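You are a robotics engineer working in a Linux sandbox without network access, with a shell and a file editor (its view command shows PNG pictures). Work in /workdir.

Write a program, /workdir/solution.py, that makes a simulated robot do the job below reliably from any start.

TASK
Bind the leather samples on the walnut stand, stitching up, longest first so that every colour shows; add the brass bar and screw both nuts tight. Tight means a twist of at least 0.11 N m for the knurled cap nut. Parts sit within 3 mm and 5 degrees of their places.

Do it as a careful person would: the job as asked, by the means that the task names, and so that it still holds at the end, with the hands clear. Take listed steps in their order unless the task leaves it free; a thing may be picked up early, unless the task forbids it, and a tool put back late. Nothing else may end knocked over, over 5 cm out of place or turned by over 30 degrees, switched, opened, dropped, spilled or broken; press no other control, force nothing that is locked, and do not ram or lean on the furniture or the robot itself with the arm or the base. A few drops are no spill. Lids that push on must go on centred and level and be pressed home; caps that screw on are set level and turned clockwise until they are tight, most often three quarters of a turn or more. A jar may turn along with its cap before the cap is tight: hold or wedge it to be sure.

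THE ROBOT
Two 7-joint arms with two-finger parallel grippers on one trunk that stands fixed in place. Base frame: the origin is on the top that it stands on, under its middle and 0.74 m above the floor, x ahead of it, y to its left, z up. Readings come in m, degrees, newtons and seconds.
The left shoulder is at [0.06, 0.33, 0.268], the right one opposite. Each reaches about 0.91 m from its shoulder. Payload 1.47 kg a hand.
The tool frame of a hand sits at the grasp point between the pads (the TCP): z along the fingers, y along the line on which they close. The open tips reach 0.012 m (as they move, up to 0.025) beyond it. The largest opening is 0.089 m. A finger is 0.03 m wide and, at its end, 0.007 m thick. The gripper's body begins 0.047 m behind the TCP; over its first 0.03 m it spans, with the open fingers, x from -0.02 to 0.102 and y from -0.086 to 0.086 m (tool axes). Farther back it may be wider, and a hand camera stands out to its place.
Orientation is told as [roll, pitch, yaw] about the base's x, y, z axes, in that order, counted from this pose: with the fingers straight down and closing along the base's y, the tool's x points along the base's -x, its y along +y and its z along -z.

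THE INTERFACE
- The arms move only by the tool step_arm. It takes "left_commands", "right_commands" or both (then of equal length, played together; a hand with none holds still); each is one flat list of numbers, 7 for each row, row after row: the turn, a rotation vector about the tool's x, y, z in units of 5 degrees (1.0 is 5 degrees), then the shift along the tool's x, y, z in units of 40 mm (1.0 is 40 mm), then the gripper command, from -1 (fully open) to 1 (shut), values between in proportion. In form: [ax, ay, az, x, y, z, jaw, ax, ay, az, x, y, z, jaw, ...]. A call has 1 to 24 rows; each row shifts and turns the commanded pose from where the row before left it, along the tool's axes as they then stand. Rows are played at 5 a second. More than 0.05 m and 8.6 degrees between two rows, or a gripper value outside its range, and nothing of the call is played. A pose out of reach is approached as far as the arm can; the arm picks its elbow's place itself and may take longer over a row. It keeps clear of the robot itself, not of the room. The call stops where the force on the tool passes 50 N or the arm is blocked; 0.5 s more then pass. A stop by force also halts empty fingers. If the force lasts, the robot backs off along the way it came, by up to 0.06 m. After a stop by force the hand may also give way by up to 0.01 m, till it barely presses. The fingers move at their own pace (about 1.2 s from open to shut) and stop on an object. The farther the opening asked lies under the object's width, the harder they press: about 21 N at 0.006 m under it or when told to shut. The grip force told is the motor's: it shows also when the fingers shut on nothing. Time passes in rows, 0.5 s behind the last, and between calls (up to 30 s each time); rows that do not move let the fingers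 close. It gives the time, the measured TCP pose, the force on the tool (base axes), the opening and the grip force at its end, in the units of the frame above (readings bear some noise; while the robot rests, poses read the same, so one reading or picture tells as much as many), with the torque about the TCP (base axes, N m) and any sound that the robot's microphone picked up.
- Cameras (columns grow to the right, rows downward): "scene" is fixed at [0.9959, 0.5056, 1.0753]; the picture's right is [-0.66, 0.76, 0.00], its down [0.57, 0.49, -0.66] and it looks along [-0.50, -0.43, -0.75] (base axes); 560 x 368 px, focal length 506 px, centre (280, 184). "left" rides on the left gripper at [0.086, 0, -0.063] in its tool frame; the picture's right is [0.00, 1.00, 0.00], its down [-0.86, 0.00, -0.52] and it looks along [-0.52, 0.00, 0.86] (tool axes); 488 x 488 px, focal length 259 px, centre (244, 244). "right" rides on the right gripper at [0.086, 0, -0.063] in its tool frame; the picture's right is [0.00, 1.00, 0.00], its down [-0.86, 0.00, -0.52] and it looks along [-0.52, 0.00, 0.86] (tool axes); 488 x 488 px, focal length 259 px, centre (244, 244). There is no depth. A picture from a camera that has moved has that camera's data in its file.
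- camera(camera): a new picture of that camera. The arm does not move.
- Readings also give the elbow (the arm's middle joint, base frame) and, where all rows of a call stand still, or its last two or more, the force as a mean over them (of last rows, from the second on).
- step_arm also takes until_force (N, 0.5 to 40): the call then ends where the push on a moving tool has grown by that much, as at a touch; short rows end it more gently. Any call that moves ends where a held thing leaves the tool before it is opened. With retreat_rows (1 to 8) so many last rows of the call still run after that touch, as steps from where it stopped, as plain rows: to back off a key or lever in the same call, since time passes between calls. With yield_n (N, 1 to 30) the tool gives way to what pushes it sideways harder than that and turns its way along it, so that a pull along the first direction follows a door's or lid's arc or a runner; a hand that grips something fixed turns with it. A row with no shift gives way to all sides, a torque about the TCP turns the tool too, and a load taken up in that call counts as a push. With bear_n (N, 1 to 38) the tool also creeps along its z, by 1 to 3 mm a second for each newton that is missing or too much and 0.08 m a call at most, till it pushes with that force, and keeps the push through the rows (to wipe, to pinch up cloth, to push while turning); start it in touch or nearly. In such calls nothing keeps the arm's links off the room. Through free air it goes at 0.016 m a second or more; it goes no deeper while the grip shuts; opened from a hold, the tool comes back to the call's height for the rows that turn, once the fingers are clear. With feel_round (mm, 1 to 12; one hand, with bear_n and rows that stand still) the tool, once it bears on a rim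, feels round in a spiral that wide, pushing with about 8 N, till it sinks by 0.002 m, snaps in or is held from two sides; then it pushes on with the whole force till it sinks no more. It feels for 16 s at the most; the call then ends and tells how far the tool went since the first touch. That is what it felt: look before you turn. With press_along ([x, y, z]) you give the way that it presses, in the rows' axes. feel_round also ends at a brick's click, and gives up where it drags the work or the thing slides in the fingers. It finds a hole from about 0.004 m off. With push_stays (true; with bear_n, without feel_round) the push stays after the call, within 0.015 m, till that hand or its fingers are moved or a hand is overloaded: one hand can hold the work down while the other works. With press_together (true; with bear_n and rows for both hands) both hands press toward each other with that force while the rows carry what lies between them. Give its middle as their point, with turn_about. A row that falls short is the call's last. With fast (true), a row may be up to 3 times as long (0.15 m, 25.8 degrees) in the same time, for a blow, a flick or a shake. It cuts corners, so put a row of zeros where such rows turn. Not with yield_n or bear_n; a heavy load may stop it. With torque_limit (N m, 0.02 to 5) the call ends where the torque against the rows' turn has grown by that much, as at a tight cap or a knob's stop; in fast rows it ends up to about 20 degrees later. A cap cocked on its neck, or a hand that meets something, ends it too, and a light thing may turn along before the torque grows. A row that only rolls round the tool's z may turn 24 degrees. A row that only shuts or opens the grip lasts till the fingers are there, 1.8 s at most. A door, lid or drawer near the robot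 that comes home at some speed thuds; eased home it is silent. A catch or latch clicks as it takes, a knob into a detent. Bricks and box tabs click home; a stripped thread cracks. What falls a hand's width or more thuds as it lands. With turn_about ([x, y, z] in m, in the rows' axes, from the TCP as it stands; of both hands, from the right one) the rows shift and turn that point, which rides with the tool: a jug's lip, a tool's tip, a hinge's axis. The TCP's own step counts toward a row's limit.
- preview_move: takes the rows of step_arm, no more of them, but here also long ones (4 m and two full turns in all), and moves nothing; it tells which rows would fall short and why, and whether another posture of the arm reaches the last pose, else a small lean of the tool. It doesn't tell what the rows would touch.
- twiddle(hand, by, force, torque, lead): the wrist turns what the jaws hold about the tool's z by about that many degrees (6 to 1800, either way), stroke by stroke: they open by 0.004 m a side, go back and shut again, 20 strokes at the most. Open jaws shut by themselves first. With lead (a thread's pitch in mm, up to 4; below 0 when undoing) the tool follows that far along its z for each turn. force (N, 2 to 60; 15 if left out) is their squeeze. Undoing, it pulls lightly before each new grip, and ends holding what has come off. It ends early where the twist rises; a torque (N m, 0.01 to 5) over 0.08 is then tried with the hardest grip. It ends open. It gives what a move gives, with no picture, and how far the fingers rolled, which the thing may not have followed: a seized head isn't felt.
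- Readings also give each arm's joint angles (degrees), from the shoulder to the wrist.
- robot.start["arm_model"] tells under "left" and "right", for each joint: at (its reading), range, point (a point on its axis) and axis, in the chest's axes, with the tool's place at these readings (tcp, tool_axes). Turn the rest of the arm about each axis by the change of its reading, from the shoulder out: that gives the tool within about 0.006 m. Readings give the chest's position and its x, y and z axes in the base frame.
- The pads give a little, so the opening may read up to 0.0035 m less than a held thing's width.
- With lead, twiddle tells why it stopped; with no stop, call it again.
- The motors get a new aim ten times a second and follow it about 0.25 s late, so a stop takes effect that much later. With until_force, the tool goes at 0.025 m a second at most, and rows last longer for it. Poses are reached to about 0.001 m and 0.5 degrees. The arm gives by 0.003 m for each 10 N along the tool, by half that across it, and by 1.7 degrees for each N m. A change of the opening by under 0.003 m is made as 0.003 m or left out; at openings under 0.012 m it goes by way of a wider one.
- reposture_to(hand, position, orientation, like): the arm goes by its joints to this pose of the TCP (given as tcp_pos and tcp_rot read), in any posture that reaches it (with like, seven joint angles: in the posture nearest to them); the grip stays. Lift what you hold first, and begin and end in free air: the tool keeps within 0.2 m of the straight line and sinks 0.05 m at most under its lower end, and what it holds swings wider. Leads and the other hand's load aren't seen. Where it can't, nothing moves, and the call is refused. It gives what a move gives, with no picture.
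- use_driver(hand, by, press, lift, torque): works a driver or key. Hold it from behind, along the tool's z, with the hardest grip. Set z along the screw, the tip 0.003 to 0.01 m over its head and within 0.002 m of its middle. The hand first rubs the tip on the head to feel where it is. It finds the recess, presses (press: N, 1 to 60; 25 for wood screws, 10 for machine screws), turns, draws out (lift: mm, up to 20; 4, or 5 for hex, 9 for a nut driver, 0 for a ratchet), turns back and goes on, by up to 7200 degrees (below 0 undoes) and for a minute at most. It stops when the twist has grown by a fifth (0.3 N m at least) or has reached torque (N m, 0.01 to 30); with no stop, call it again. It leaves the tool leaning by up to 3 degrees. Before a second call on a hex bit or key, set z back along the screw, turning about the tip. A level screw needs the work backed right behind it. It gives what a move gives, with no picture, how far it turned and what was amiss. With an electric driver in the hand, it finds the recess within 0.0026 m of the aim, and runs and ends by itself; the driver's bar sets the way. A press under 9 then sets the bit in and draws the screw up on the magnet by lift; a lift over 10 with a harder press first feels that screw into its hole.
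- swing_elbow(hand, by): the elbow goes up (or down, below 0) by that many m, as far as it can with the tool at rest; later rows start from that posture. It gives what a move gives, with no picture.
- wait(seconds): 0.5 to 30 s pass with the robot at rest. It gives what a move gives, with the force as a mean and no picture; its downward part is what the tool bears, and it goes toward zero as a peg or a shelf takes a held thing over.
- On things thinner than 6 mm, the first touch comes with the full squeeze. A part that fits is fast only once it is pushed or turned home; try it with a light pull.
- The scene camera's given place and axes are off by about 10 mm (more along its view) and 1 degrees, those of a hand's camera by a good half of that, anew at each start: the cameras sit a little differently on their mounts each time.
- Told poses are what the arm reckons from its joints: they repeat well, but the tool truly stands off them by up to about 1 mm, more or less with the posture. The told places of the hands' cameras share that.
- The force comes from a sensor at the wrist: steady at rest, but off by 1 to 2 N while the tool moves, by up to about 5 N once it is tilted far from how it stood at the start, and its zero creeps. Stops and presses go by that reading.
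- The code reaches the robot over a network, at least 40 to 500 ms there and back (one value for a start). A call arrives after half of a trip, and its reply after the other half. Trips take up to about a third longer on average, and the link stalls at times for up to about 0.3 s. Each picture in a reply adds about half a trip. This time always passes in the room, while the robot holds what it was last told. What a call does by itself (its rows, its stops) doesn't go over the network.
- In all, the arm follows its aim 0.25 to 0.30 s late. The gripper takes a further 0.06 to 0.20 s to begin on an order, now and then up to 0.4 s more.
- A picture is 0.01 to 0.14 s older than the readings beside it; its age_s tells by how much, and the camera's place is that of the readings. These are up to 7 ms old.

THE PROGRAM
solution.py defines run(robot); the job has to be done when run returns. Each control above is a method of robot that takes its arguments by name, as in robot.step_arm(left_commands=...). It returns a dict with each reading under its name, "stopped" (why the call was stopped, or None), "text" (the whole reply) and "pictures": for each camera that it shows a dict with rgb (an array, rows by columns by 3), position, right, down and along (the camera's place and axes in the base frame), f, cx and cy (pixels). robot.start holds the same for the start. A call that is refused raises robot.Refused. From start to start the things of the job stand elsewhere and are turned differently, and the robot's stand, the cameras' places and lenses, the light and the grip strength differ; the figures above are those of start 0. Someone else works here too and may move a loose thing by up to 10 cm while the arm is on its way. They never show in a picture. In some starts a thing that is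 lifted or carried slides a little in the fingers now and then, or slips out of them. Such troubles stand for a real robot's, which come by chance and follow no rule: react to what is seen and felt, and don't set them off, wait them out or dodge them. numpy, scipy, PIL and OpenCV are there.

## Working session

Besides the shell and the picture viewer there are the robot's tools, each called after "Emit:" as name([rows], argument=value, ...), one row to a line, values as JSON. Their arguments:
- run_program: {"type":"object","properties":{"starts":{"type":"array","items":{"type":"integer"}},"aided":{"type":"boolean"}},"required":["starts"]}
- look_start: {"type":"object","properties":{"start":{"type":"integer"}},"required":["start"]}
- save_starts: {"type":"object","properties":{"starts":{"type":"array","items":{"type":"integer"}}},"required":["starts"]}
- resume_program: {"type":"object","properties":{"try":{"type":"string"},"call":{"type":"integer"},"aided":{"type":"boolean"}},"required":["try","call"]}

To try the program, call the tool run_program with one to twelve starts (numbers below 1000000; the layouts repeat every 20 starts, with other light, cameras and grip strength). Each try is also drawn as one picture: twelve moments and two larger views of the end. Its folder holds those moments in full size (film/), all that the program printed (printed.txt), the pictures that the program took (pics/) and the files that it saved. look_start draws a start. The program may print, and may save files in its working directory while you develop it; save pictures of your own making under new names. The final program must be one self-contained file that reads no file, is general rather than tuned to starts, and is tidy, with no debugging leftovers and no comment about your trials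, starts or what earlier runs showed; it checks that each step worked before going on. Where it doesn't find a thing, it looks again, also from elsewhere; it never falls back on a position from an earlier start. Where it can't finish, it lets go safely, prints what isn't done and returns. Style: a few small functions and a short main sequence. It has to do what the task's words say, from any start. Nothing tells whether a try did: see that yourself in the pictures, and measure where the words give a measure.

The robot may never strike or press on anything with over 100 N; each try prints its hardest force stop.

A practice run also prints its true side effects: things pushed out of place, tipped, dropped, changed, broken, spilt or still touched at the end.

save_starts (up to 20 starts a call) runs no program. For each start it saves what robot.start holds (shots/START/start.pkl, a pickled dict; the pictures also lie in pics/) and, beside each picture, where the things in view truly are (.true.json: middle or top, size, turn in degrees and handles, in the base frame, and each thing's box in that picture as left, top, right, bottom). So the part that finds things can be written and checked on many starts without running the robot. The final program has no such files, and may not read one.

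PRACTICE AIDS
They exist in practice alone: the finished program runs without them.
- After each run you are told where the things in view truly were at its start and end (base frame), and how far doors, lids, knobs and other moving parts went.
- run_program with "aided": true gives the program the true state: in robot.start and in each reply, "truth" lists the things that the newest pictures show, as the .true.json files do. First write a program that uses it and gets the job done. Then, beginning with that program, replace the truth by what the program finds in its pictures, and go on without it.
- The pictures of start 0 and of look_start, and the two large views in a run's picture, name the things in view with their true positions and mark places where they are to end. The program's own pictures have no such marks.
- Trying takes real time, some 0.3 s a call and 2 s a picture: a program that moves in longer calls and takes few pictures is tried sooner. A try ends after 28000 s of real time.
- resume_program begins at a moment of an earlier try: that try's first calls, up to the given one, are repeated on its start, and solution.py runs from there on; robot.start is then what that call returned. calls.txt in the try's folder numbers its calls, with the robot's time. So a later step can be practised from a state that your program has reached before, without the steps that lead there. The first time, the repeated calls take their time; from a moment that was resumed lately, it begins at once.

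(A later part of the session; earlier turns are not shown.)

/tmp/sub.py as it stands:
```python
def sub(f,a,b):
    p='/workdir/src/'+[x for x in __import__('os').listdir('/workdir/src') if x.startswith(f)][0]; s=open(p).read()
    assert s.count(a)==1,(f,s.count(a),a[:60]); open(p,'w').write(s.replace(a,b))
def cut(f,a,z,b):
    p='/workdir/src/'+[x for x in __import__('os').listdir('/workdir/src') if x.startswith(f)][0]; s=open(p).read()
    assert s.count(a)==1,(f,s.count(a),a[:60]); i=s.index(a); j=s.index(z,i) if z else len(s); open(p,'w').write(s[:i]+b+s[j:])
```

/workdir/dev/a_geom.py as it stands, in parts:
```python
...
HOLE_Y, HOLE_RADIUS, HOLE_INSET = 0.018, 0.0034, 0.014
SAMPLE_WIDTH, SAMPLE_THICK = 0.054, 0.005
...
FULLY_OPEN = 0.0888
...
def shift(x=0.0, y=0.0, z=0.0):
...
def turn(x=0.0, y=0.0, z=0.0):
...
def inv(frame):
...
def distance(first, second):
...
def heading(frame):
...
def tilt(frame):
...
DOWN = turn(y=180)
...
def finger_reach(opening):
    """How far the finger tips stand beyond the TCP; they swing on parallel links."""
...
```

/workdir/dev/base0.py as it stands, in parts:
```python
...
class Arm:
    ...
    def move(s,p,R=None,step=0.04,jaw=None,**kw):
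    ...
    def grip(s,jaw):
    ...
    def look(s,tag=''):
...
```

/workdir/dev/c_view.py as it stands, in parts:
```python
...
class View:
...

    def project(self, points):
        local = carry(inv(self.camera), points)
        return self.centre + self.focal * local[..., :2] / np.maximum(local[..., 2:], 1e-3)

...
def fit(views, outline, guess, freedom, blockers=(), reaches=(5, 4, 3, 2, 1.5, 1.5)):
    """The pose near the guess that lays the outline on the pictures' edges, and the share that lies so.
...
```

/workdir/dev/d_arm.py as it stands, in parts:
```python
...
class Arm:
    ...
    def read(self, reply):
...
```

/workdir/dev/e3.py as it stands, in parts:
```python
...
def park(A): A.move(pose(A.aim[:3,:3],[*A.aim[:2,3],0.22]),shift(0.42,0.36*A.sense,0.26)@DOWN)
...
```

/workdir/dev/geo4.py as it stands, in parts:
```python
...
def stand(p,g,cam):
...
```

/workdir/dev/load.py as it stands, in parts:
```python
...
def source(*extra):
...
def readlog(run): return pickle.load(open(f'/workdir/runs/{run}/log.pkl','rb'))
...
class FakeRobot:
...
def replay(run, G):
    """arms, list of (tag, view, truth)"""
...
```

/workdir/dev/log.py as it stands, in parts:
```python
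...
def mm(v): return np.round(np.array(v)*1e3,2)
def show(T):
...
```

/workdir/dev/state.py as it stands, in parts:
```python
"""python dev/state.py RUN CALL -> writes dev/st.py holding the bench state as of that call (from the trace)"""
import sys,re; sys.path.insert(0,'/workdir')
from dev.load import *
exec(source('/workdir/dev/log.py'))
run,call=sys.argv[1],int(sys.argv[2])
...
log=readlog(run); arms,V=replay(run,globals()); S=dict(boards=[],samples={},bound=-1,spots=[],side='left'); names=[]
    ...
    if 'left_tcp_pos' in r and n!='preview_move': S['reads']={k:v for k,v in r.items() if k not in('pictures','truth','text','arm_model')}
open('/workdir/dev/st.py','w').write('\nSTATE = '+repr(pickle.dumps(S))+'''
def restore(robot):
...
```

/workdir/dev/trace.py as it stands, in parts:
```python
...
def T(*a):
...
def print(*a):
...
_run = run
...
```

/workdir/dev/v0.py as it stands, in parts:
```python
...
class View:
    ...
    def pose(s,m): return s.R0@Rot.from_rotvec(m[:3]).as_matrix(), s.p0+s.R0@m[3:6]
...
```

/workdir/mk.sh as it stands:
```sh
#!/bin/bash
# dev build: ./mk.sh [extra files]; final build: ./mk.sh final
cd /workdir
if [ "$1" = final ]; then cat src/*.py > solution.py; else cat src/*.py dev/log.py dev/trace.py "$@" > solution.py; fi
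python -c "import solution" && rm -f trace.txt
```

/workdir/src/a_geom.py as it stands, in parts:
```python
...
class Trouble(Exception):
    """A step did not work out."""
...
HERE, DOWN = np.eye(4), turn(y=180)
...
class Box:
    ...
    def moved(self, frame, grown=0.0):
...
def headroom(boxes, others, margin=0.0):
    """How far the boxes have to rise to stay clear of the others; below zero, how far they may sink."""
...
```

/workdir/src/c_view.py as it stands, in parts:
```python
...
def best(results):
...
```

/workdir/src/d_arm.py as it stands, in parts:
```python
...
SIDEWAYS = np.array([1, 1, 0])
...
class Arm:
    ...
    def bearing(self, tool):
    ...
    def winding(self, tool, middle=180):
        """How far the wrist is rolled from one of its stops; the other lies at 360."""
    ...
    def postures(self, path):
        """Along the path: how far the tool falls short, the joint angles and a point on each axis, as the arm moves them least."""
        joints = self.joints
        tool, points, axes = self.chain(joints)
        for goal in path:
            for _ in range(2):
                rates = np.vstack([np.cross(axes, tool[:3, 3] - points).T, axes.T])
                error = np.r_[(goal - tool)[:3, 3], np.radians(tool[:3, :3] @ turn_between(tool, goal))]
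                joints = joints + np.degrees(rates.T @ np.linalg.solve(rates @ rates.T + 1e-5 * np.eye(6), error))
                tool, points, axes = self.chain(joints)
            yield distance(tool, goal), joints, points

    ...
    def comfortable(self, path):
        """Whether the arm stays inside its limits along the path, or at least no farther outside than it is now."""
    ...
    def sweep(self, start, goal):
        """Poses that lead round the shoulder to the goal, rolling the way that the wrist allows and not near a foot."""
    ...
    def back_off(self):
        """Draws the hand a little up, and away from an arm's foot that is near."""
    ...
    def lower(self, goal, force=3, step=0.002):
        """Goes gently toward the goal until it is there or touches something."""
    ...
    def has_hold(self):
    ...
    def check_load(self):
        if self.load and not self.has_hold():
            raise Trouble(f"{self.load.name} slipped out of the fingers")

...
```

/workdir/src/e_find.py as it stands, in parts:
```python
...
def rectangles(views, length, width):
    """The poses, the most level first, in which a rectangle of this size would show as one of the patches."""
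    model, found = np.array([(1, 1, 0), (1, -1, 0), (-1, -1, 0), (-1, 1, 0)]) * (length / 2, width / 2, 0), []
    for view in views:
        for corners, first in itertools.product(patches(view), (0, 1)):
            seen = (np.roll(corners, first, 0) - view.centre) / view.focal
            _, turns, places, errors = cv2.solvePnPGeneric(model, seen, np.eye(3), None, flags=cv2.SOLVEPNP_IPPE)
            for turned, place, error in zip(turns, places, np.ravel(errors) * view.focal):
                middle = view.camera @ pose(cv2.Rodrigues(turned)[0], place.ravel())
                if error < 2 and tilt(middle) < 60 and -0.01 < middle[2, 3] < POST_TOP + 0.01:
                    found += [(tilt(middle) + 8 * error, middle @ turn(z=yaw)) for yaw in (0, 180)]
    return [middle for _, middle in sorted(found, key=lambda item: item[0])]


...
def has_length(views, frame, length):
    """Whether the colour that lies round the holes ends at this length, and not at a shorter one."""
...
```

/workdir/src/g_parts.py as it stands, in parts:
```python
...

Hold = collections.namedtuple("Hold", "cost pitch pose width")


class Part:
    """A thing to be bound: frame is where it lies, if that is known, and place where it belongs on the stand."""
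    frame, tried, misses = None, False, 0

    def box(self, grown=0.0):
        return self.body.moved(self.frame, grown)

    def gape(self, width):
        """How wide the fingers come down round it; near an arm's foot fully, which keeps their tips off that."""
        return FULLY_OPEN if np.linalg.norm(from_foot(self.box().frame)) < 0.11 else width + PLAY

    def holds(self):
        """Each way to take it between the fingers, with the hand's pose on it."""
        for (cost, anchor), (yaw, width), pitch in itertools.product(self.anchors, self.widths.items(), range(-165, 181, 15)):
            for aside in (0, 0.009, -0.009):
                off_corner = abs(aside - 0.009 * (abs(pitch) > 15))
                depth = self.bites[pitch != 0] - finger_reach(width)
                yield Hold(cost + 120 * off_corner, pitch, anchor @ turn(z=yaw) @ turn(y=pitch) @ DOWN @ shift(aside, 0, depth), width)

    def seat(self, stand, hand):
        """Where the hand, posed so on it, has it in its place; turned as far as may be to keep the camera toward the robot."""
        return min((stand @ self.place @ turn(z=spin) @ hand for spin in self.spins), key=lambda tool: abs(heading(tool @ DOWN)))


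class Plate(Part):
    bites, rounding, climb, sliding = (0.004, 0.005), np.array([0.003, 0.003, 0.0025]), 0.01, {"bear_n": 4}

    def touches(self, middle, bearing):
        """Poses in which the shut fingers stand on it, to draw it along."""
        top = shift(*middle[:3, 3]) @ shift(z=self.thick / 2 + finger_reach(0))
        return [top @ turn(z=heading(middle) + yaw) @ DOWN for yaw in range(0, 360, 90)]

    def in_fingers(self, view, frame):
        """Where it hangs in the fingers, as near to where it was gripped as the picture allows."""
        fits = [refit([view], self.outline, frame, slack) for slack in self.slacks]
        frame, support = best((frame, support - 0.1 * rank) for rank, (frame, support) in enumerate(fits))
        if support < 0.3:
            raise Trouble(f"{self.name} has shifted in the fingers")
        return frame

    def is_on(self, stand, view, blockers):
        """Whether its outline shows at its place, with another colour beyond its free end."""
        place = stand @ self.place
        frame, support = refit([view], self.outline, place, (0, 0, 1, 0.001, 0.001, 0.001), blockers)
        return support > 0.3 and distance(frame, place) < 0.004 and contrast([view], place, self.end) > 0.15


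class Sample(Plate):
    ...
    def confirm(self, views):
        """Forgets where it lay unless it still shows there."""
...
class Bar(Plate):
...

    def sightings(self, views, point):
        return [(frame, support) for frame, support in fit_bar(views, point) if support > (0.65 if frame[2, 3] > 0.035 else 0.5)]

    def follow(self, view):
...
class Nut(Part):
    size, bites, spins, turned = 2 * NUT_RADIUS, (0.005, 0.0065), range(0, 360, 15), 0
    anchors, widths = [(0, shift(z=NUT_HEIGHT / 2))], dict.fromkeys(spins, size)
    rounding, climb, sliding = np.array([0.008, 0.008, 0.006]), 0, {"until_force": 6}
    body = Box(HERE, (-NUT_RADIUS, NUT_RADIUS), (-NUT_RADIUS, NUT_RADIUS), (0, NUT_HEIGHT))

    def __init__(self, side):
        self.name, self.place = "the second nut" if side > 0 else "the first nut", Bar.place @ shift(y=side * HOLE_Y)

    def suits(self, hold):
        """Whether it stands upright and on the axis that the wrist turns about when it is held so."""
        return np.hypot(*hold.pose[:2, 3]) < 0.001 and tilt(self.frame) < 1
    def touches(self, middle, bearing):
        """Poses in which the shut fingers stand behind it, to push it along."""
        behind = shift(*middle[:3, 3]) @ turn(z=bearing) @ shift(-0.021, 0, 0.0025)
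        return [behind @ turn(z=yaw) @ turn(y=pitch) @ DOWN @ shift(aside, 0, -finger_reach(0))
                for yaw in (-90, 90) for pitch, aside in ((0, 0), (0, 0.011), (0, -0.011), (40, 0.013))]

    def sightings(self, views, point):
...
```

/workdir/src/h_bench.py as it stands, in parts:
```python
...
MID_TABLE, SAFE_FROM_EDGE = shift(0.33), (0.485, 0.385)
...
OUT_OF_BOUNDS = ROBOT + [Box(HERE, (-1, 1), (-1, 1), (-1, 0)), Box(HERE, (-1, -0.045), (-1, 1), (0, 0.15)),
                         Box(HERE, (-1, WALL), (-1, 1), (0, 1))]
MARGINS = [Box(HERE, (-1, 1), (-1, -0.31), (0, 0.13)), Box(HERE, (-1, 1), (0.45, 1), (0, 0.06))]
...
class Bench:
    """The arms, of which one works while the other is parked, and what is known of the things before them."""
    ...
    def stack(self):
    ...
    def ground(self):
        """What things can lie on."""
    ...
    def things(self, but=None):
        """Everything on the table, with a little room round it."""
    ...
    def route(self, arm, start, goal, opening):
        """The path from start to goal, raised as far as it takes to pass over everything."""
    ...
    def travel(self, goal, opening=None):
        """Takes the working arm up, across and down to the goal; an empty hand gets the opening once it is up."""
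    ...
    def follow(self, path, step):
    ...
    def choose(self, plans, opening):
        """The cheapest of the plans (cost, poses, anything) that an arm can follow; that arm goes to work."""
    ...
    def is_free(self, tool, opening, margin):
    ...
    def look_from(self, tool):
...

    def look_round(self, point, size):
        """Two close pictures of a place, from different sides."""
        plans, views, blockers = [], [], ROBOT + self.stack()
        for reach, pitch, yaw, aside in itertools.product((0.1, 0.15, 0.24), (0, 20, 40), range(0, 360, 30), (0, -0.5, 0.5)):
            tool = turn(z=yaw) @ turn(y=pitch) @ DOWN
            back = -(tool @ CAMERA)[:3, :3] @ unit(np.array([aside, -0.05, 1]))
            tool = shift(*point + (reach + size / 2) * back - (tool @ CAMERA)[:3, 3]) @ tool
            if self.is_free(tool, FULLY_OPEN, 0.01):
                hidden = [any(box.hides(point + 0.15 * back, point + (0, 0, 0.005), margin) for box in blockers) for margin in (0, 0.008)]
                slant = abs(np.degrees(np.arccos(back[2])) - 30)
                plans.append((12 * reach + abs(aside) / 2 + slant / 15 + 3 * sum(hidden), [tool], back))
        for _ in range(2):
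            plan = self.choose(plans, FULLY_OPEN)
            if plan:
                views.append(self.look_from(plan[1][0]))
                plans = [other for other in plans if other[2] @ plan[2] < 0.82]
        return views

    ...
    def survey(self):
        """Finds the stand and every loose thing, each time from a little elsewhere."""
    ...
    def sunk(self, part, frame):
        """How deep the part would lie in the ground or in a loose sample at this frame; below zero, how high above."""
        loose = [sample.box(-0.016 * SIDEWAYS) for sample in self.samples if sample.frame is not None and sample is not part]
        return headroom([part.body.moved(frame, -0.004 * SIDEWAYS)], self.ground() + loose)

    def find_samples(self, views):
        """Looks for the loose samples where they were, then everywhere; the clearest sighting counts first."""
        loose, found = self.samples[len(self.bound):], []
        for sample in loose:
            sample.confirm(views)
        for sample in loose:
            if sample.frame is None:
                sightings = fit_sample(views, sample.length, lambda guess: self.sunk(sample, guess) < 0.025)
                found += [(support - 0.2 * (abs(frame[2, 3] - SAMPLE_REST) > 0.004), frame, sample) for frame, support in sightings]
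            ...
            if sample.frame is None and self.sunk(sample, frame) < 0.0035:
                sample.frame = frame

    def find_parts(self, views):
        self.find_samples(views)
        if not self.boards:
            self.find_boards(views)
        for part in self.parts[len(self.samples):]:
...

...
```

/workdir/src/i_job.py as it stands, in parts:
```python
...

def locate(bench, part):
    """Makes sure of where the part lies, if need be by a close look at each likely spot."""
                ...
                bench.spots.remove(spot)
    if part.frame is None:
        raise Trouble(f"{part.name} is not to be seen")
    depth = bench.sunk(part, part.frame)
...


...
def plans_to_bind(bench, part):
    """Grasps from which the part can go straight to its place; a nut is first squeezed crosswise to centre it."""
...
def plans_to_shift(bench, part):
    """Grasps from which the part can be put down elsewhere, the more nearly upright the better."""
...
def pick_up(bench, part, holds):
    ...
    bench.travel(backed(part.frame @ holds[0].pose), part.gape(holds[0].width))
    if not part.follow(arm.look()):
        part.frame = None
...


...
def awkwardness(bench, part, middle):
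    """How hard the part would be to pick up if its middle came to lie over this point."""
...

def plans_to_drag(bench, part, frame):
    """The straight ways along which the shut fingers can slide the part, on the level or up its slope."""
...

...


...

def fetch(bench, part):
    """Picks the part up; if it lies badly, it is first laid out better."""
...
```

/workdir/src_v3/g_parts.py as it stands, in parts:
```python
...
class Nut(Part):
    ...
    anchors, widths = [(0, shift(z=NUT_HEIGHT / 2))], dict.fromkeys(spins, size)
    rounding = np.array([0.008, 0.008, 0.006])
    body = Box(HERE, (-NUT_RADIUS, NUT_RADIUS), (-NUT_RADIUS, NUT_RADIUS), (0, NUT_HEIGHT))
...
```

```bash
cd /workdir; python dev/drops.py 033 038 2>&1 | cut -c1-170; python dev/state.py 038_start72 347; cat > /tmp/s1.py <<'EOF'
import sys,time; sys.path.insert(0,'/workdir')
from dev.load import *
exec(source('/workdir/dev/log.py','/workdir/dev/st.py').replace('tilt(middle) < 60','tilt(middle) < 85'))
run='038_start72'; log=readlog(run); num={}; k=-1
for i,x in enumerate(log):
    if x[0]!='note': k+=1; num[i]=k
arms,V=replay(run,globals()); r=FakeRobot({}); r.log=[0]; b=restore(r); s=b.samples[8]; s.frame=None
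views=[v for _,v,_ in V if 315<=num[v.index]<=347]
G=[m for m in rectangles(views,s.length,SAMPLE_WIDTH) if distance(m,shift(0.263,0.09,0.029))<0.02]
print(len(rectangles(views,s.length,SAMPLE_WIDTH)))
for m in G:
    g=m@shift(HOLE_INSET-s.length/2)
    for bl in ((),b.stack()):
        f,sup=fit(views,s.outline,g,(6,6,4,.005,.005,.005),bl); print(show(g),'%.3f'%b.sunk(s,g),'->',show(f),'%.2f'%sup,has_length(views,f,s.length),'%.4f'%b.sunk(s,f))
EOF
python /tmp/s1.py | head -30; sed -n '/^def headroom/,/^def /p;/^def hand_shape/,/^def hand_boxes/p' src/a_geom.py
```

```text
038_start60 211 sample 5 slipped hand [0.3   0.058 0.128] -> ([0.294, -0.003, 0.014], 'yaw', 93.0, 'tilt', 26, [0.0, 0.028])
038_start60 543 the bar slipped hand [0.185 0.052 0.14 ] -> ([0.182, 0.091, 0.004], 'yaw', 87.0, 'tilt', 180, [0.0, 0.008])
038_start72 309 sample 9 slipped hand [0.297 0.044 0.126] -> ([0.263, 0.09, 0.029], 'yaw', 1.0, 'tilt', 59, [0.0, 0.057])
8 left {'left': -1.0, 'right': -1.0}
202
[242.9 85.1 16.3 | -34.9 -17.7 3.9] 0.042 -> [243.7 85.9 18.6 | -39.8 -13.1 5.6] 0.19 True 0.0377
[242.9 85.1 16.3 | -34.9 -17.7 3.9] 0.042 -> [243.7 85.0 14.6 | -36.3 -15.3 4.4] 0.35 True 0.0435
[277.1 87.4 27.3 | 34.9 17.7 -176.1] 0.042 -> [278.5 87.1 25.0 | 37.1 17.1 -178.5] 0.27 True 0.0425
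[277.1 87.4 27.3 | 34.9 17.7 -176.1] 0.042 -> [278.7 87.0 24.7 | 36.1 17.2 -178.1] 0.49 True 0.0435
[244.1 85.7 21.6 | -35.9 -18.8 5.3] 0.037 -> [243.3 85.5 23.1 | -39.9 -23.3 12.4] 0.29 True 0.0364
[244.1 85.7 21.6 | -35.9 -18.8 5.3] 0.037 -> [242.4 83.9 18.3 | -38.2 -21.5 11.1] 0.33 True 0.0420
[278.0 88.9 33.3 | 35.9 18.8 -174.7] 0.037 -> [280.2 88.8 35.8 | 36.1 22.4 -175.2] 0.22 False 0.0370
[278.0 88.9 33.3 | 35.9 18.8 -174.7] 0.037 -> [278.2 87.4 25.9 | 38.2 19.4 -177.9] 0.46 True 0.0431
[244.1 85.9 21.0 | -36.3 -19.6 5.1] 0.038 -> [242.9 85.6 22.5 | -40.2 -22.9 11.5] 0.27 True 0.0367
[244.1 85.9 21.0 | -36.3 -19.6 5.1] 0.038 -> [243.1 84.8 16.3 | -37.6 -20.9 8.2] 0.36 True 0.0431
[277.9 88.9 33.1 | 36.3 19.6 -174.9] 0.038 -> [280.3 88.8 36.0 | 35.8 22.2 -175.4] 0.23 True 0.0367
[277.9 88.9 33.1 | 36.3 19.6 -174.9] 0.038 -> [278.3 87.5 25.9 | 38.5 19.9 -177.7] 0.46 True 0.0435
[246.2 88.3 29.8 | -36.6 -22.3 10.9] 0.028 -> [245.0 87.1 29.3 | -38.0 -22.6 11.9] 0.28 True 0.0293
[246.2 88.3 29.8 | -36.6 -22.3 10.9] 0.028 -> [244.5 87.1 28.7 | -38.2 -26.7 13.1] 0.32 False 0.0307
[278.9 94.6 43.5 | 36.6 22.3 -169.1] 0.028 -> [283.0 94.4 45.3 | 33.5 19.6 -171.5] 0.25 True 0.0243
[278.9 94.6 43.5 | 36.6 22.3 -169.1] 0.028 -> [281.4 93.9 44.6 | 33.0 29.7 -167.9] 0.28 False 0.0342
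[263.6 79.5 48.1 | -1.6 54.4 88.8] 0.009 -> [262.9 76.6 50.6 | 2.6 59.2 91.3] 0.32 False 0.0114
[263.6 79.5 48.1 | -1.6 54.4 88.8] 0.009 -> [262.7 76.8 51.9 | -0.8 57.8 89.6] 0.32 False 0.0084
[264.1 100.5 18.8 | 1.6 -54.4 -91.2] 0.009 -> [262.8 100.5 14.4 | 0.9 -56.6 -90.5] 0.68 True 0.0099
[264.1 100.5 18.8 | 1.6 -54.4 -91.2] 0.009 -> [263.0 100.6 14.6 | 1.0 -58.5 -90.1] 0.91 True -0.0032
[262.9 80.0 45.3 | -0.9 55.8 89.0] 0.011 -> [262.4 77.7 47.7 | -0.6 55.9 89.4] 0.40 False 0.0115
[262.9 80.0 45.3 | -0.9 55.8 89.0] 0.011 -> [262.4 74.0 50.7 | 1.9 55.0 88.0] 0.36 False 0.0165
[263.3 100.2 15.5 | 0.9 -55.8 -91.0] 0.011 -> [262.8 100.5 14.4 | 0.9 -56.8 -90.4] 0.68 True 0.0096
[263.3 100.2 15.5 | 0.9 -55.8 -91.0] 0.011 -> [262.9 100.6 14.5 | 0.8 -58.6 -89.9] 0.89 True -0.0032
[263.5 77.9 51.0 | -2.7 56.2 88.1] 0.008 -> [262.9 76.7 50.6 | 2.5 59.2 91.1] 0.32 False 0.0114
[263.5 77.9 51.0 | -2.7 56.2 88.1] 0.008 -> [262.7 76.7 51.9 | -0.8 57.9 89.6] 0.33 False 0.0084
[264.2 97.9 21.0 | 2.7 -56.2 -91.9] 0.008 -> [262.6 97.1 19.3 | 0.5 -56.0 -90.2] 0.39 True 0.0110
[264.2 97.9 21.0 | 2.7 -56.2 -91.9] 0.008 -> [263.0 100.6 14.6 | 1.0 -58.5 -90.1] 0.91 True -0.0032
[263.5 77.9 51.0 | -2.7 56.2 88.1] 0.008 -> [262.9 76.7 50.6 | 2.3 59.1 91.0] 0.32 False 0.0113
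def headroom(boxes, others, margin=0.0):
    """How far the boxes have to rise to stay clear of the others; below zero, how far they may sink."""
    frames = np.array([(box.frame, other.frame) for box in boxes for other in others])
    halves = np.array([(box.half, other.half) for box in boxes for other in others]).reshape(-1, 6, 1)
    edges = frames[:, :, :3, :3].transpose(0, 1, 3, 2).reshape(-1, 6, 3)
    crossed = np.cross(edges[:, :3, None], edges[:, None, 3:]).reshape(-1, 9, 3)
    axes = unit(np.concatenate([edges, crossed + (0, 0, 1e-9)], 1))
    apart, slope = axes @ (frames[:, 0] - frames[:, 1])[:, :3, 3:], axes[..., 2:] + 1e-12
    reach = abs(axes @ edges.transpose(0, 2, 1)) @ halves + margin
    enter, leave = np.sort([(-reach - apart) / slope, (reach - apart) / slope], axis=0)
    return np.where(enter.max(1) < leave.min(1), leave.min(1), -1).max()


def lowest(boxes):
def hand_shape(opening):
    tip, gap = finger_reach(opening), opening / 2
    boxes = [Box(HERE, (0.07, 0.104), (-0.024, 0.024), (-0.12, -0.049)),
             Box(HERE, (-0.02, 0.04), (-0.052, 0.052), (-0.2, -0.047)),
             Box(HERE, (-0.04, 0), (-0.05, 0.05), (-0.2, -0.077)),
             Box(HERE, (-0.058, 0), (-0.03, 0.03), (-0.2, -0.077))]
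    for side in (-1, 1):
        boxes += [Box(HERE, (-half, half), (side * gap, side * (gap + thick)), (tip - 0.1, tip - short))
                  for half, thick, short in ((FINGER_HALF, 0.007, 0), (0.009, 0.013, 0.008), (0.018, 0.03, 0.045), (0.018, 0.041, 0.06))]
    return boxes


def hand_boxes(tool, opening):
```

```bash
cd /workdir; cat > /tmp/e6.py <<'EOF'
exec(open('/tmp/sub.py').read())
sub('e_','tilt(middle) < 60','tilt(middle) < 85')
sub('c_','''    def project(self, points):''','''    def behind(self, boxes):
        """The same picture, with these things known to hide what lies behind them."""
        view = copy.copy(self)
        view.blockers = self.blockers + boxes
        return view

    def project(self, points):''')
sub('h_','''        return headroom([part.body.moved(frame, -0.004 * SIDEWAYS)], self.ground() + loose)''',
'''        return headroom([part.body.moved(frame, -0.002 * SIDEWAYS)], [box.moved(HERE, -0.002 * SIDEWAYS) for box in self.ground() + loose])''')
sub('h_','''sample.box(-0.016 * SIDEWAYS)''','''sample.box(-0.014 * SIDEWAYS)''')
sub('h_','''        loose, found = self.samples[len(self.bound):], []
        for sample in loose:
            sample.confirm(views)
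        for sample in loose:
            if sample.frame is None:
''','''        views, found = [view.behind(self.stack()) for view in views], []
        for sample in wanted:
            sample.confirm(views)
        for sample in wanted:
            if sample.frame is None:
''')
sub('h_','def find_samples(self, views):\n        """Looks for the loose samples where','def find_samples(self, views, wanted):\n        """Looks for these samples where')
sub('h_','self.find_samples(views)\n','self.find_samples(views, self.samples[len(self.bound):])\n')
sub('h_','views.append(self.look_from(plan[1][0]))\n                plans','views.append(self.look_from(plan[1][0]).behind(self.stack()))\n                plans')
cut('i_','def locate(bench, part):','    if part.frame is None:\n        raise','''def inspect_spots(bench, part):
    """Takes a close look at each brass-coloured spot, the likeliest first, until one turns out to be the part."""
    for spot in sorted(bench.spots, key=lambda spot: (spot.frame[2, 3] > 0.035, abs(2 * spot.half.max() - part.size) // 0.015)):
        found = part.sightings(bench.look_round(spot.frame[:3, 3], part.size), spot.frame[:3, 3])
        part.frame, _ = best(sighting for sighting in found if bench.sunk(part, sighting[0]) < 0.007)
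        if part.frame is not None:
            return bench.spots.remove(spot)


def locate(bench, part):
    """Makes sure of where the part lies; a sample that is missing is looked for all round where it was last."""
    if part.frame is None and isinstance(part, Sample):
        bench.find_samples(bench.look_round(part.near, 0.14, count=4), [part])
    elif part.frame is None:
        inspect_spots(bench, part)
''')
sub('h_','''    def look_round(self, point, size):
        """Two close pictures of a place, from different sides."""''','''    def look_round(self, point, size, count=2):
        """Close pictures of a place, from different sides."""''')
sub('h_','        for _ in range(2):\n            plan = self.choose(plans, FULLY_OPEN)','        for _ in range(count):\n            plan = self.choose(plans, FULLY_OPEN)')
sub('i_','if not part.follow(arm.look()):','if not part.follow(arm.look().behind(bench.stack())):')
sub('d_','''        if self.load and not self.has_hold():
            raise Trouble(f"{self.load.name} slipped out of the fingers")''','''        if self.load:
            self.load.near = np.r_[self.tool[:2, 3], 0.02]
            if not self.has_hold():
                raise Trouble(f"{self.load.name} slipped out of the fingers")''')
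sub('h_','''                sample.frame = frame

    def find_parts''','''                sample.frame, sample.near = frame, frame[:3, 3]

    def find_parts''')
sub('g_','''    """A thing to be bound: frame is where it lies, if that is known, and place where it belongs on the stand."""
    frame, tried, misses = None, False, 0
''','''    """A thing to be bound: frame is where it lies, if that is known, near where it was last, and place where it belongs on the stand."""
    frame, near, tried, misses = None, None, False, 0
''')
sub('g_','''Hold = collections.namedtuple("Hold", "cost pitch pose width")
''','''Hold = collections.namedtuple("Hold", "cost pitch pose width")
STANCES = [turn(y=pitch) @ DOWN @ shift(aside, 0, -finger_reach(0)) for pitch, aside in ((0, 0), (0, 0.011), (0, -0.011), (20, 0.013), (40, 0.013))]
''')
cut('g_','''        """Poses in which the shut fingers stand on it, to draw''','\n    def in_fingers','''        """Poses in which the shut fingers stand on its uppermost face, to draw it along."""
        face = abs(middle[2, :3]).argmax()
        top = middle[:3, 3] + np.sign(middle[2, face]) * self.body.half[face] * middle[:3, face]
        return [shift(*top) @ turn(z=heading(middle) + yaw) @ stance for yaw in range(0, 360, 45) for stance in STANCES]
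''')
cut('g_','''        return [behind @ turn(z=yaw) @ turn(y=pitch)''','\n    def sightings(self, views, point):\n        self.views','''        return [behind @ turn(z=yaw) @ stance for yaw in (-90, 90) for stance in STANCES]
''')
EOF
python /tmp/e6.py; cat > /tmp/c3.py <<'EOF'
import sys,re,time,subprocess; sys.path.insert(0,'/workdir')
from dev.load import *
if sys.argv[1]!='-': subprocess.run(['python','dev/state.py',sys.argv[1],sys.argv[2]]); subprocess.run(['cp','dev/st.py',f'dev/st_{sys.argv[1]}.py']); st='/workdir/dev/st.py'
else: st=f'/workdir/dev/st_{sys.argv[2]}.py'
exec(source('/workdir/dev/log.py',st))
r=FakeRobot({}); r.log=[0]; b=restore(r); s=b.parts[len(b.bound)]
for a in b.arms:
    a.joints=np.array([-a.sense*a.bearing(a.home),-15,0,120,0,75,a.winding(a.home)-180]); *_,(e,j,p)=a.postures([a.home]*5); a.joints=j; a.tool=a.aim=a.home
def F(x,y,z,a,p,w): return pose(Rotation.from_euler('xyz',[a,p,w],degrees=True).as_matrix(),np.array([x,y,z])/1e3)
def ok(P,opening,n=4):
    out=[]
    for p in sorted(P,key=lambda p:p[0]):
        for a in b.arms:
            legs=list(zip([a.aim,*p[1]],p[1]))
            if a.comfortable([t for l in legs for t in a.sweep(*l)]) and a.comfortable(sum([b.route(a,s_,g,opening)+[g] for s_,g in legs],[])): out.append((p,a.side))
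        if len(out)>=n: break
    return out
for f in [F(*eval(x)) for x in sys.argv[3:]]:
    s.frame=f; P=plans_to_shift(b,s); print(s.name,'sunk %.4f'%b.sunk(s,f),'direct',len(plans_to_bind(b,s)),'shift',len(P))
    for p,side in ok(P,s.gape(0.054),2): print('   %.2f'%p[0],side,show(p[1][0]))
    s.frame=None; t=time.time(); P=list(plans_to_drag(b,s,f)); print('drag',len(P),'%.0f s'%(time.time()-t)); t=time.time()
    for p,side in ok(P,0.001): print('   %.2f'%p[0],side,show(p[1][0]),mm((p[1][1]-p[1][0])[:3,3]))
    print('%.0f s'%(time.time()-t))
EOF
python /tmp/c3.py 038_start60 602 181.3,91.7,8,0,0,177;  python /tmp/c3.py 038_start69 393 174.5,364.9,15.9,5.8,-29.7,-104.7; python /tmp/c3.py 038_start72 347 263,100.6,14.6,1,-58.5,-90 262.8,100.5,14.4,0.9,-56.6,-90.5 255,91,26,-62,0,0
```

```text
10 left {'left': -1.0, 'right': -1.0}
the bar sunk -0.0000 direct 0 shift 0
drag 351 4 s
   0.50 right [173.9 99.9 32.5 | 180.0 0.0 132.0] [-33.52 -37.1    0.  ]
   0.50 left [170.3 92.3 32.5 | 180.0 0.0 177.0] [-33.52 -37.1    0.  ]
   0.50 right [170.3 92.3 32.5 | 180.0 0.0 177.0] [-33.52 -37.1    0.  ]
   0.52 right [173.9 99.9 32.5 | 180.0 0.0 132.0] [-41.98 -27.16   0.  ]
1 s
10 left {'left': -1.0, 'right': -1.0}
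the bar sunk -0.0015 direct 2 shift 11
   3.75 left [175.1 374.0 30.1 | -170.1 -59.4 -110.4]
   4.46 left [174.0 369.6 32.2 | -172.9 -44.6 -106.8]
drag 2739 8 s
   1.47 left [179.5 367.8 43.0 | 180.0 -40.0 -149.7] [ 87.8  -47.87   0.  ]
   1.47 left [176.0 370.5 43.0 | 180.0 -40.0 -104.7] [ 87.8  -47.87   0.  ]
   1.48 left [179.5 367.8 43.0 | 180.0 -40.0 -149.7] [ 87.48 -21.16   0.  ]
   1.48 left [176.0 370.5 43.0 | 180.0 -40.0 -104.7] [ 87.48 -21.16   0.  ]
35 s
8 left {'left': -1.0, 'right': -1.0}
sample 9 sunk -0.0015 direct 0 shift 31
   0.04 right [262.8 97.6 46.0 | 179.5 -1.5 90.9]
   0.30 right [262.7 101.8 43.2 | 179.5 13.5 90.7]
drag 0 1 s
0 s
sample 9 sunk 0.0069 direct 0 shift 26
   0.08 right [262.5 96.5 45.7 | 179.5 -3.4 90.3]
   0.26 right [262.6 100.8 43.0 | 179.5 11.6 90.1]
drag 0 1 s
0 s
sample 9 sunk -0.0016 direct 0 shift 0
drag 0 1 s
0 s
```

```bash
cd /workdir; cat > /tmp/e7.py <<'EOF'
exec(open('/tmp/sub.py').read())
cut('g_','''    def touches(self, middle, bearing):
        """Poses in which the shut fingers stand behind it''','    def sightings(self, views, point):\n        self.views','')
sub('g_','''    def touches(self, middle, bearing):
        """Poses in which the shut fingers stand on its uppermost''','''    def presses(self, middle):
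        """Poses in which the shut fingers stand on its uppermost''')
sub('g_','''    def seat(self, stand, hand):''','''    def pushes(self, middle, bearing):
        """Poses in which the shut fingers stand squarely behind it, to push it along."""
        half, along = self.body.half, abs(turn(z=bearing)[:3, 0] @ middle[:3, :3])
        extent = along @ (half - self.rounding) + np.linalg.norm(along * self.rounding)
        behind = shift(*middle[:3, 3]) @ turn(z=bearing) @ shift(-extent - 0.0125, 0, min(abs(middle[2, :3]) @ half / 3, 0.0025))
        return [behind @ turn(z=yaw) @ stance for yaw in (-90, 90) for stance in STANCES if (along * (extent - 0.008) < half).all()]

    def presses(self, middle):
        return []

    def seat(self, stand, hand):''')
sub('g_','''bites, rounding, climb, sliding = (0.004, 0.005), np.array([0.003, 0.003, 0.0025]), 0.01, {"bear_n": 4}''','''bites, rounding = (0.004, 0.005), np.array([0.003, 0.003, 0.0025])''')
sub('g_','''    rounding, climb, sliding = np.array([0.008, 0.008, 0.006]), 0, {"until_force": 6}''','''    rounding = np.array([0.008, 0.008, 0.006])''')
cut('i_','def plans_to_drag(','def fetch(','''def slides(bench, part, middle, bearing, tools, climb):
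    """For each of the tools that can slide the part this way, on the level or up its slope: the best way's cost and poses."""
    def depth(way):
        return headroom([part.body.moved(way @ middle @ inv(part.body.frame), -0.003 * SIDEWAYS)], obstacles)

    obstacles, along = bench.things() + OUT_OF_BOUNDS + MARGINS, turn(z=bearing)[:2, 0]
    free, wedged, found = range(len(tools)), max(0, depth(HERE)), {}
    for reach in np.arange(0, 0.25, 0.01):
        way = shift(*reach * along, np.clip(-reach * along @ middle[:2, 2] / (middle[2, 2] + 1e-9), 0, climb))
        free = [k for k in free if bench.is_free(way @ tools[k], 0, 0)]
        if not free or depth(way) > wedged + 0.002 or reach and ((way @ middle)[:2, 3] > SAFE_FROM_EDGE).any():
            break
        if reach:
            end = awkwardness(bench, part, way @ middle) + 4 * abs(reach - 0.02), reach
            found.update({k: min(end, found.get(k, end)) for k in free})
    return [(cost + tilt(tools[k] @ DOWN) / 80, [tools[k], shift(*reach * along) @ tools[k]]) for k, (cost, reach) in found.items()]


def drag(bench, part):
    """Slides a part that the fingers cannot get round to where they can, bearing on it or pushing it, and looks for it anew."""
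    middle, plans, part.frame, part.misses = part.box().frame, [], None, 0
    for bearing in heading(middle) + np.arange(0, 360, 15):
        plans += [(cost, poses, True) for cost, poses in slides(bench, part, middle, bearing, part.presses(middle), 0.01)]
        plans += [(cost + 0.8, poses, False) for cost, poses in slides(bench, part, middle, bearing, part.pushes(middle, bearing), 0)]
    plan = bench.choose(plans, 0.001)
    if not plan:
        raise Trouble(f"{part.name} is out of reach")
    arm, (_, (start, end), pressing) = bench.arm, plan
    bench.travel(shift(z=0.025) @ start, 0.001)
    arm.lower(shift(z=-0.005 * pressing) @ start, step=0.005)
    options = {"bear_n": 4, "press_along": (-start[2, :3]).tolist()} if pressing else {"until_force": 6}
    arm.move(shift(*(end - start)[:3, 3]) @ arm.aim, step=0.005, **options)
    part.near = middle[:3, 3] + (end - start)[:3, 3]
    arm.back_off()
    bench.park()
    bench.survey()


''')
EOF
python /tmp/e7.py; python - <<'EOF'
s=open('/tmp/c3.py').read()
s=s.replace("P=list(plans_to_drag(b,s,f))","m=f@s.body.frame; P=[(c+0.8*(not pr),p,pr) for be in heading(m)+np.arange(0,360,15) for pr in (True,False) for c,p in slides(b,s,m,be,s.presses(m) if pr else s.pushes(m,be),0.01*pr)]")
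s=s.replace("mm((p[1][1]-p[1][0])[:3,3]))","mm((p[1][1]-p[1][0])[:3,3]),p[2])")
open('/tmp/c3.py','w').write(s)
EOF
python /tmp/c3.py - 038_start60 181.3,91.7,8,0,0,177;  python /tmp/c3.py - 038_start69 174.5,364.9,15.9,5.8,-29.7,-104.7; python /tmp/c3.py - 038_start72 263,100.6,14.6,1,-58.5,-90 255,91,26,-62,0,0 255,-3,26,62,0,0; grep SAMPLE_LENGTHS src/a_geom.py
```

```text
the bar sunk -0.0000 direct 0 shift 0
drag 68 5 s
   0.46 right [173.9 99.9 32.5 | 180.0 0.0 132.0] [-29.73 -26.77   0.  ] True
   0.46 left [170.3 92.3 32.5 | 180.0 0.0 177.0] [-29.73 -26.77   0.  ] True
   0.46 right [170.3 92.3 32.5 | 180.0 0.0 177.0] [-29.73 -26.77   0.  ] True
   0.53 right [173.9 99.9 32.5 | 180.0 0.0 132.0] [-32.68 -50.32   0.  ] True
1 s
the bar sunk -0.0015 direct 2 shift 11
   3.75 left [175.1 374.0 30.1 | -170.1 -59.4 -110.4]
   4.46 left [174.0 369.6 32.2 | -172.9 -44.6 -106.8]
drag 370 10 s
   1.46 left [179.5 367.8 43.0 | 180.0 -40.0 -149.7] [ 86.86 -49.55   0.  ] True
   1.46 left [176.0 370.5 43.0 | 180.0 -40.0 -104.7] [ 86.86 -49.55   0.  ] True
   1.48 left [179.5 367.8 43.0 | 180.0 -40.0 -149.7] [ 87.05 -22.84   0.  ] True
   1.48 left [176.0 370.5 43.0 | 180.0 -40.0 -104.7] [ 87.05 -22.84   0.  ] True
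5 s
sample 9 sunk -0.0015 direct 0 shift 31
   0.04 right [262.8 97.6 46.0 | 179.5 -1.5 90.9]
   0.30 right [262.7 101.8 43.2 | 179.5 13.5 90.7]
drag 4 2 s
   2.03 right [302.5 100.1 55.6 | 180.0 0.0 90.0] [-190.    0.    0.] False
   2.51 right [223.5 100.1 55.6 | 180.0 0.0 90.0] [200.  -0.   0.] False
1 s
sample 9 sunk -0.0016 direct 0 shift 0
drag 5 2 s
   2.32 right [317.5 99.8 51.8 | 180.0 0.0 90.0] [-130.    0.    0.] False
   5.80 right [228.5 99.8 51.8 | 180.0 0.0 90.0] [20.  0.  0.] False
   6.05 left [317.5 92.6 54.8 | 180.0 -20.0 90.0] [-20.   0.   0.] False
1 s
sample 9 sunk -0.0016 direct 0 shift 0
drag 9 2 s
   2.08 left [228.5 -0.8 51.8 | 180.0 0.0 90.0] [190.   0.   0.] False
   2.08 left [228.5 -11.8 51.8 | 180.0 0.0 90.0] [190.   0.   0.] False
   2.08 right [228.5 -0.8 51.8 | 180.0 0.0 -90.0] [190.   0.   0.] False
   2.34 left [317.5 -0.8 51.8 | 180.0 0.0 -90.0] [-140.    0.    0.] False
1 s
SAMPLE_LENGTHS = np.linspace(0.152, 0.053, 10)
```

```bash
cd /workdir; cat > dev/x11.py <<'EOF'
LIMIT = 2600
def experiment(robot):
    rng = np.random.default_rng(int(robot.start['pictures']['scene']['rgb'].sum()))
    names = [f'sample {k}' for k in range(1, 11)] + ['the bar', 'the first nut', 'the second nut']
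    w = np.array([1, 1, 1, 1, 2, 2, 2, 2, 2, 2, 3, 2, 2.0])
    todo = set(rng.choice(names, 5, replace=False, p=w / w.sum()))
    travel = Bench.travel
    def staged(s, goal, opening=None):
        arm = s.arm
        if arm.load and arm.load.name in todo:
            todo.remove(arm.load.name)
            path = s.route(arm, arm.aim, goal, arm.opening) + [goal]
            cut = len(path) if rng.random() < 0.5 else max(1, int(len(path) * rng.uniform(0.4, 1)))
            s.follow(path[:1], 0.02); s.follow(path[:cut], 0.045)
            T('STAGED', arm.load.name, show(arm.tool))
            jaw = arm.jaw; arm.grip(arm.span + 0.006); arm.jaw = jaw; arm.move(arm.aim); arm.check_load()
        travel(s, goal, opening)
    Bench.travel = staged
    global print
    def print(*a):
        T('>>>', *a)
        if 'Trouble' not in a[0]: _b.print(*a)
    _run(robot)
EOF
./mk.sh dev/x11.py; cp -r src src_v5
```

```text
(no output)
```

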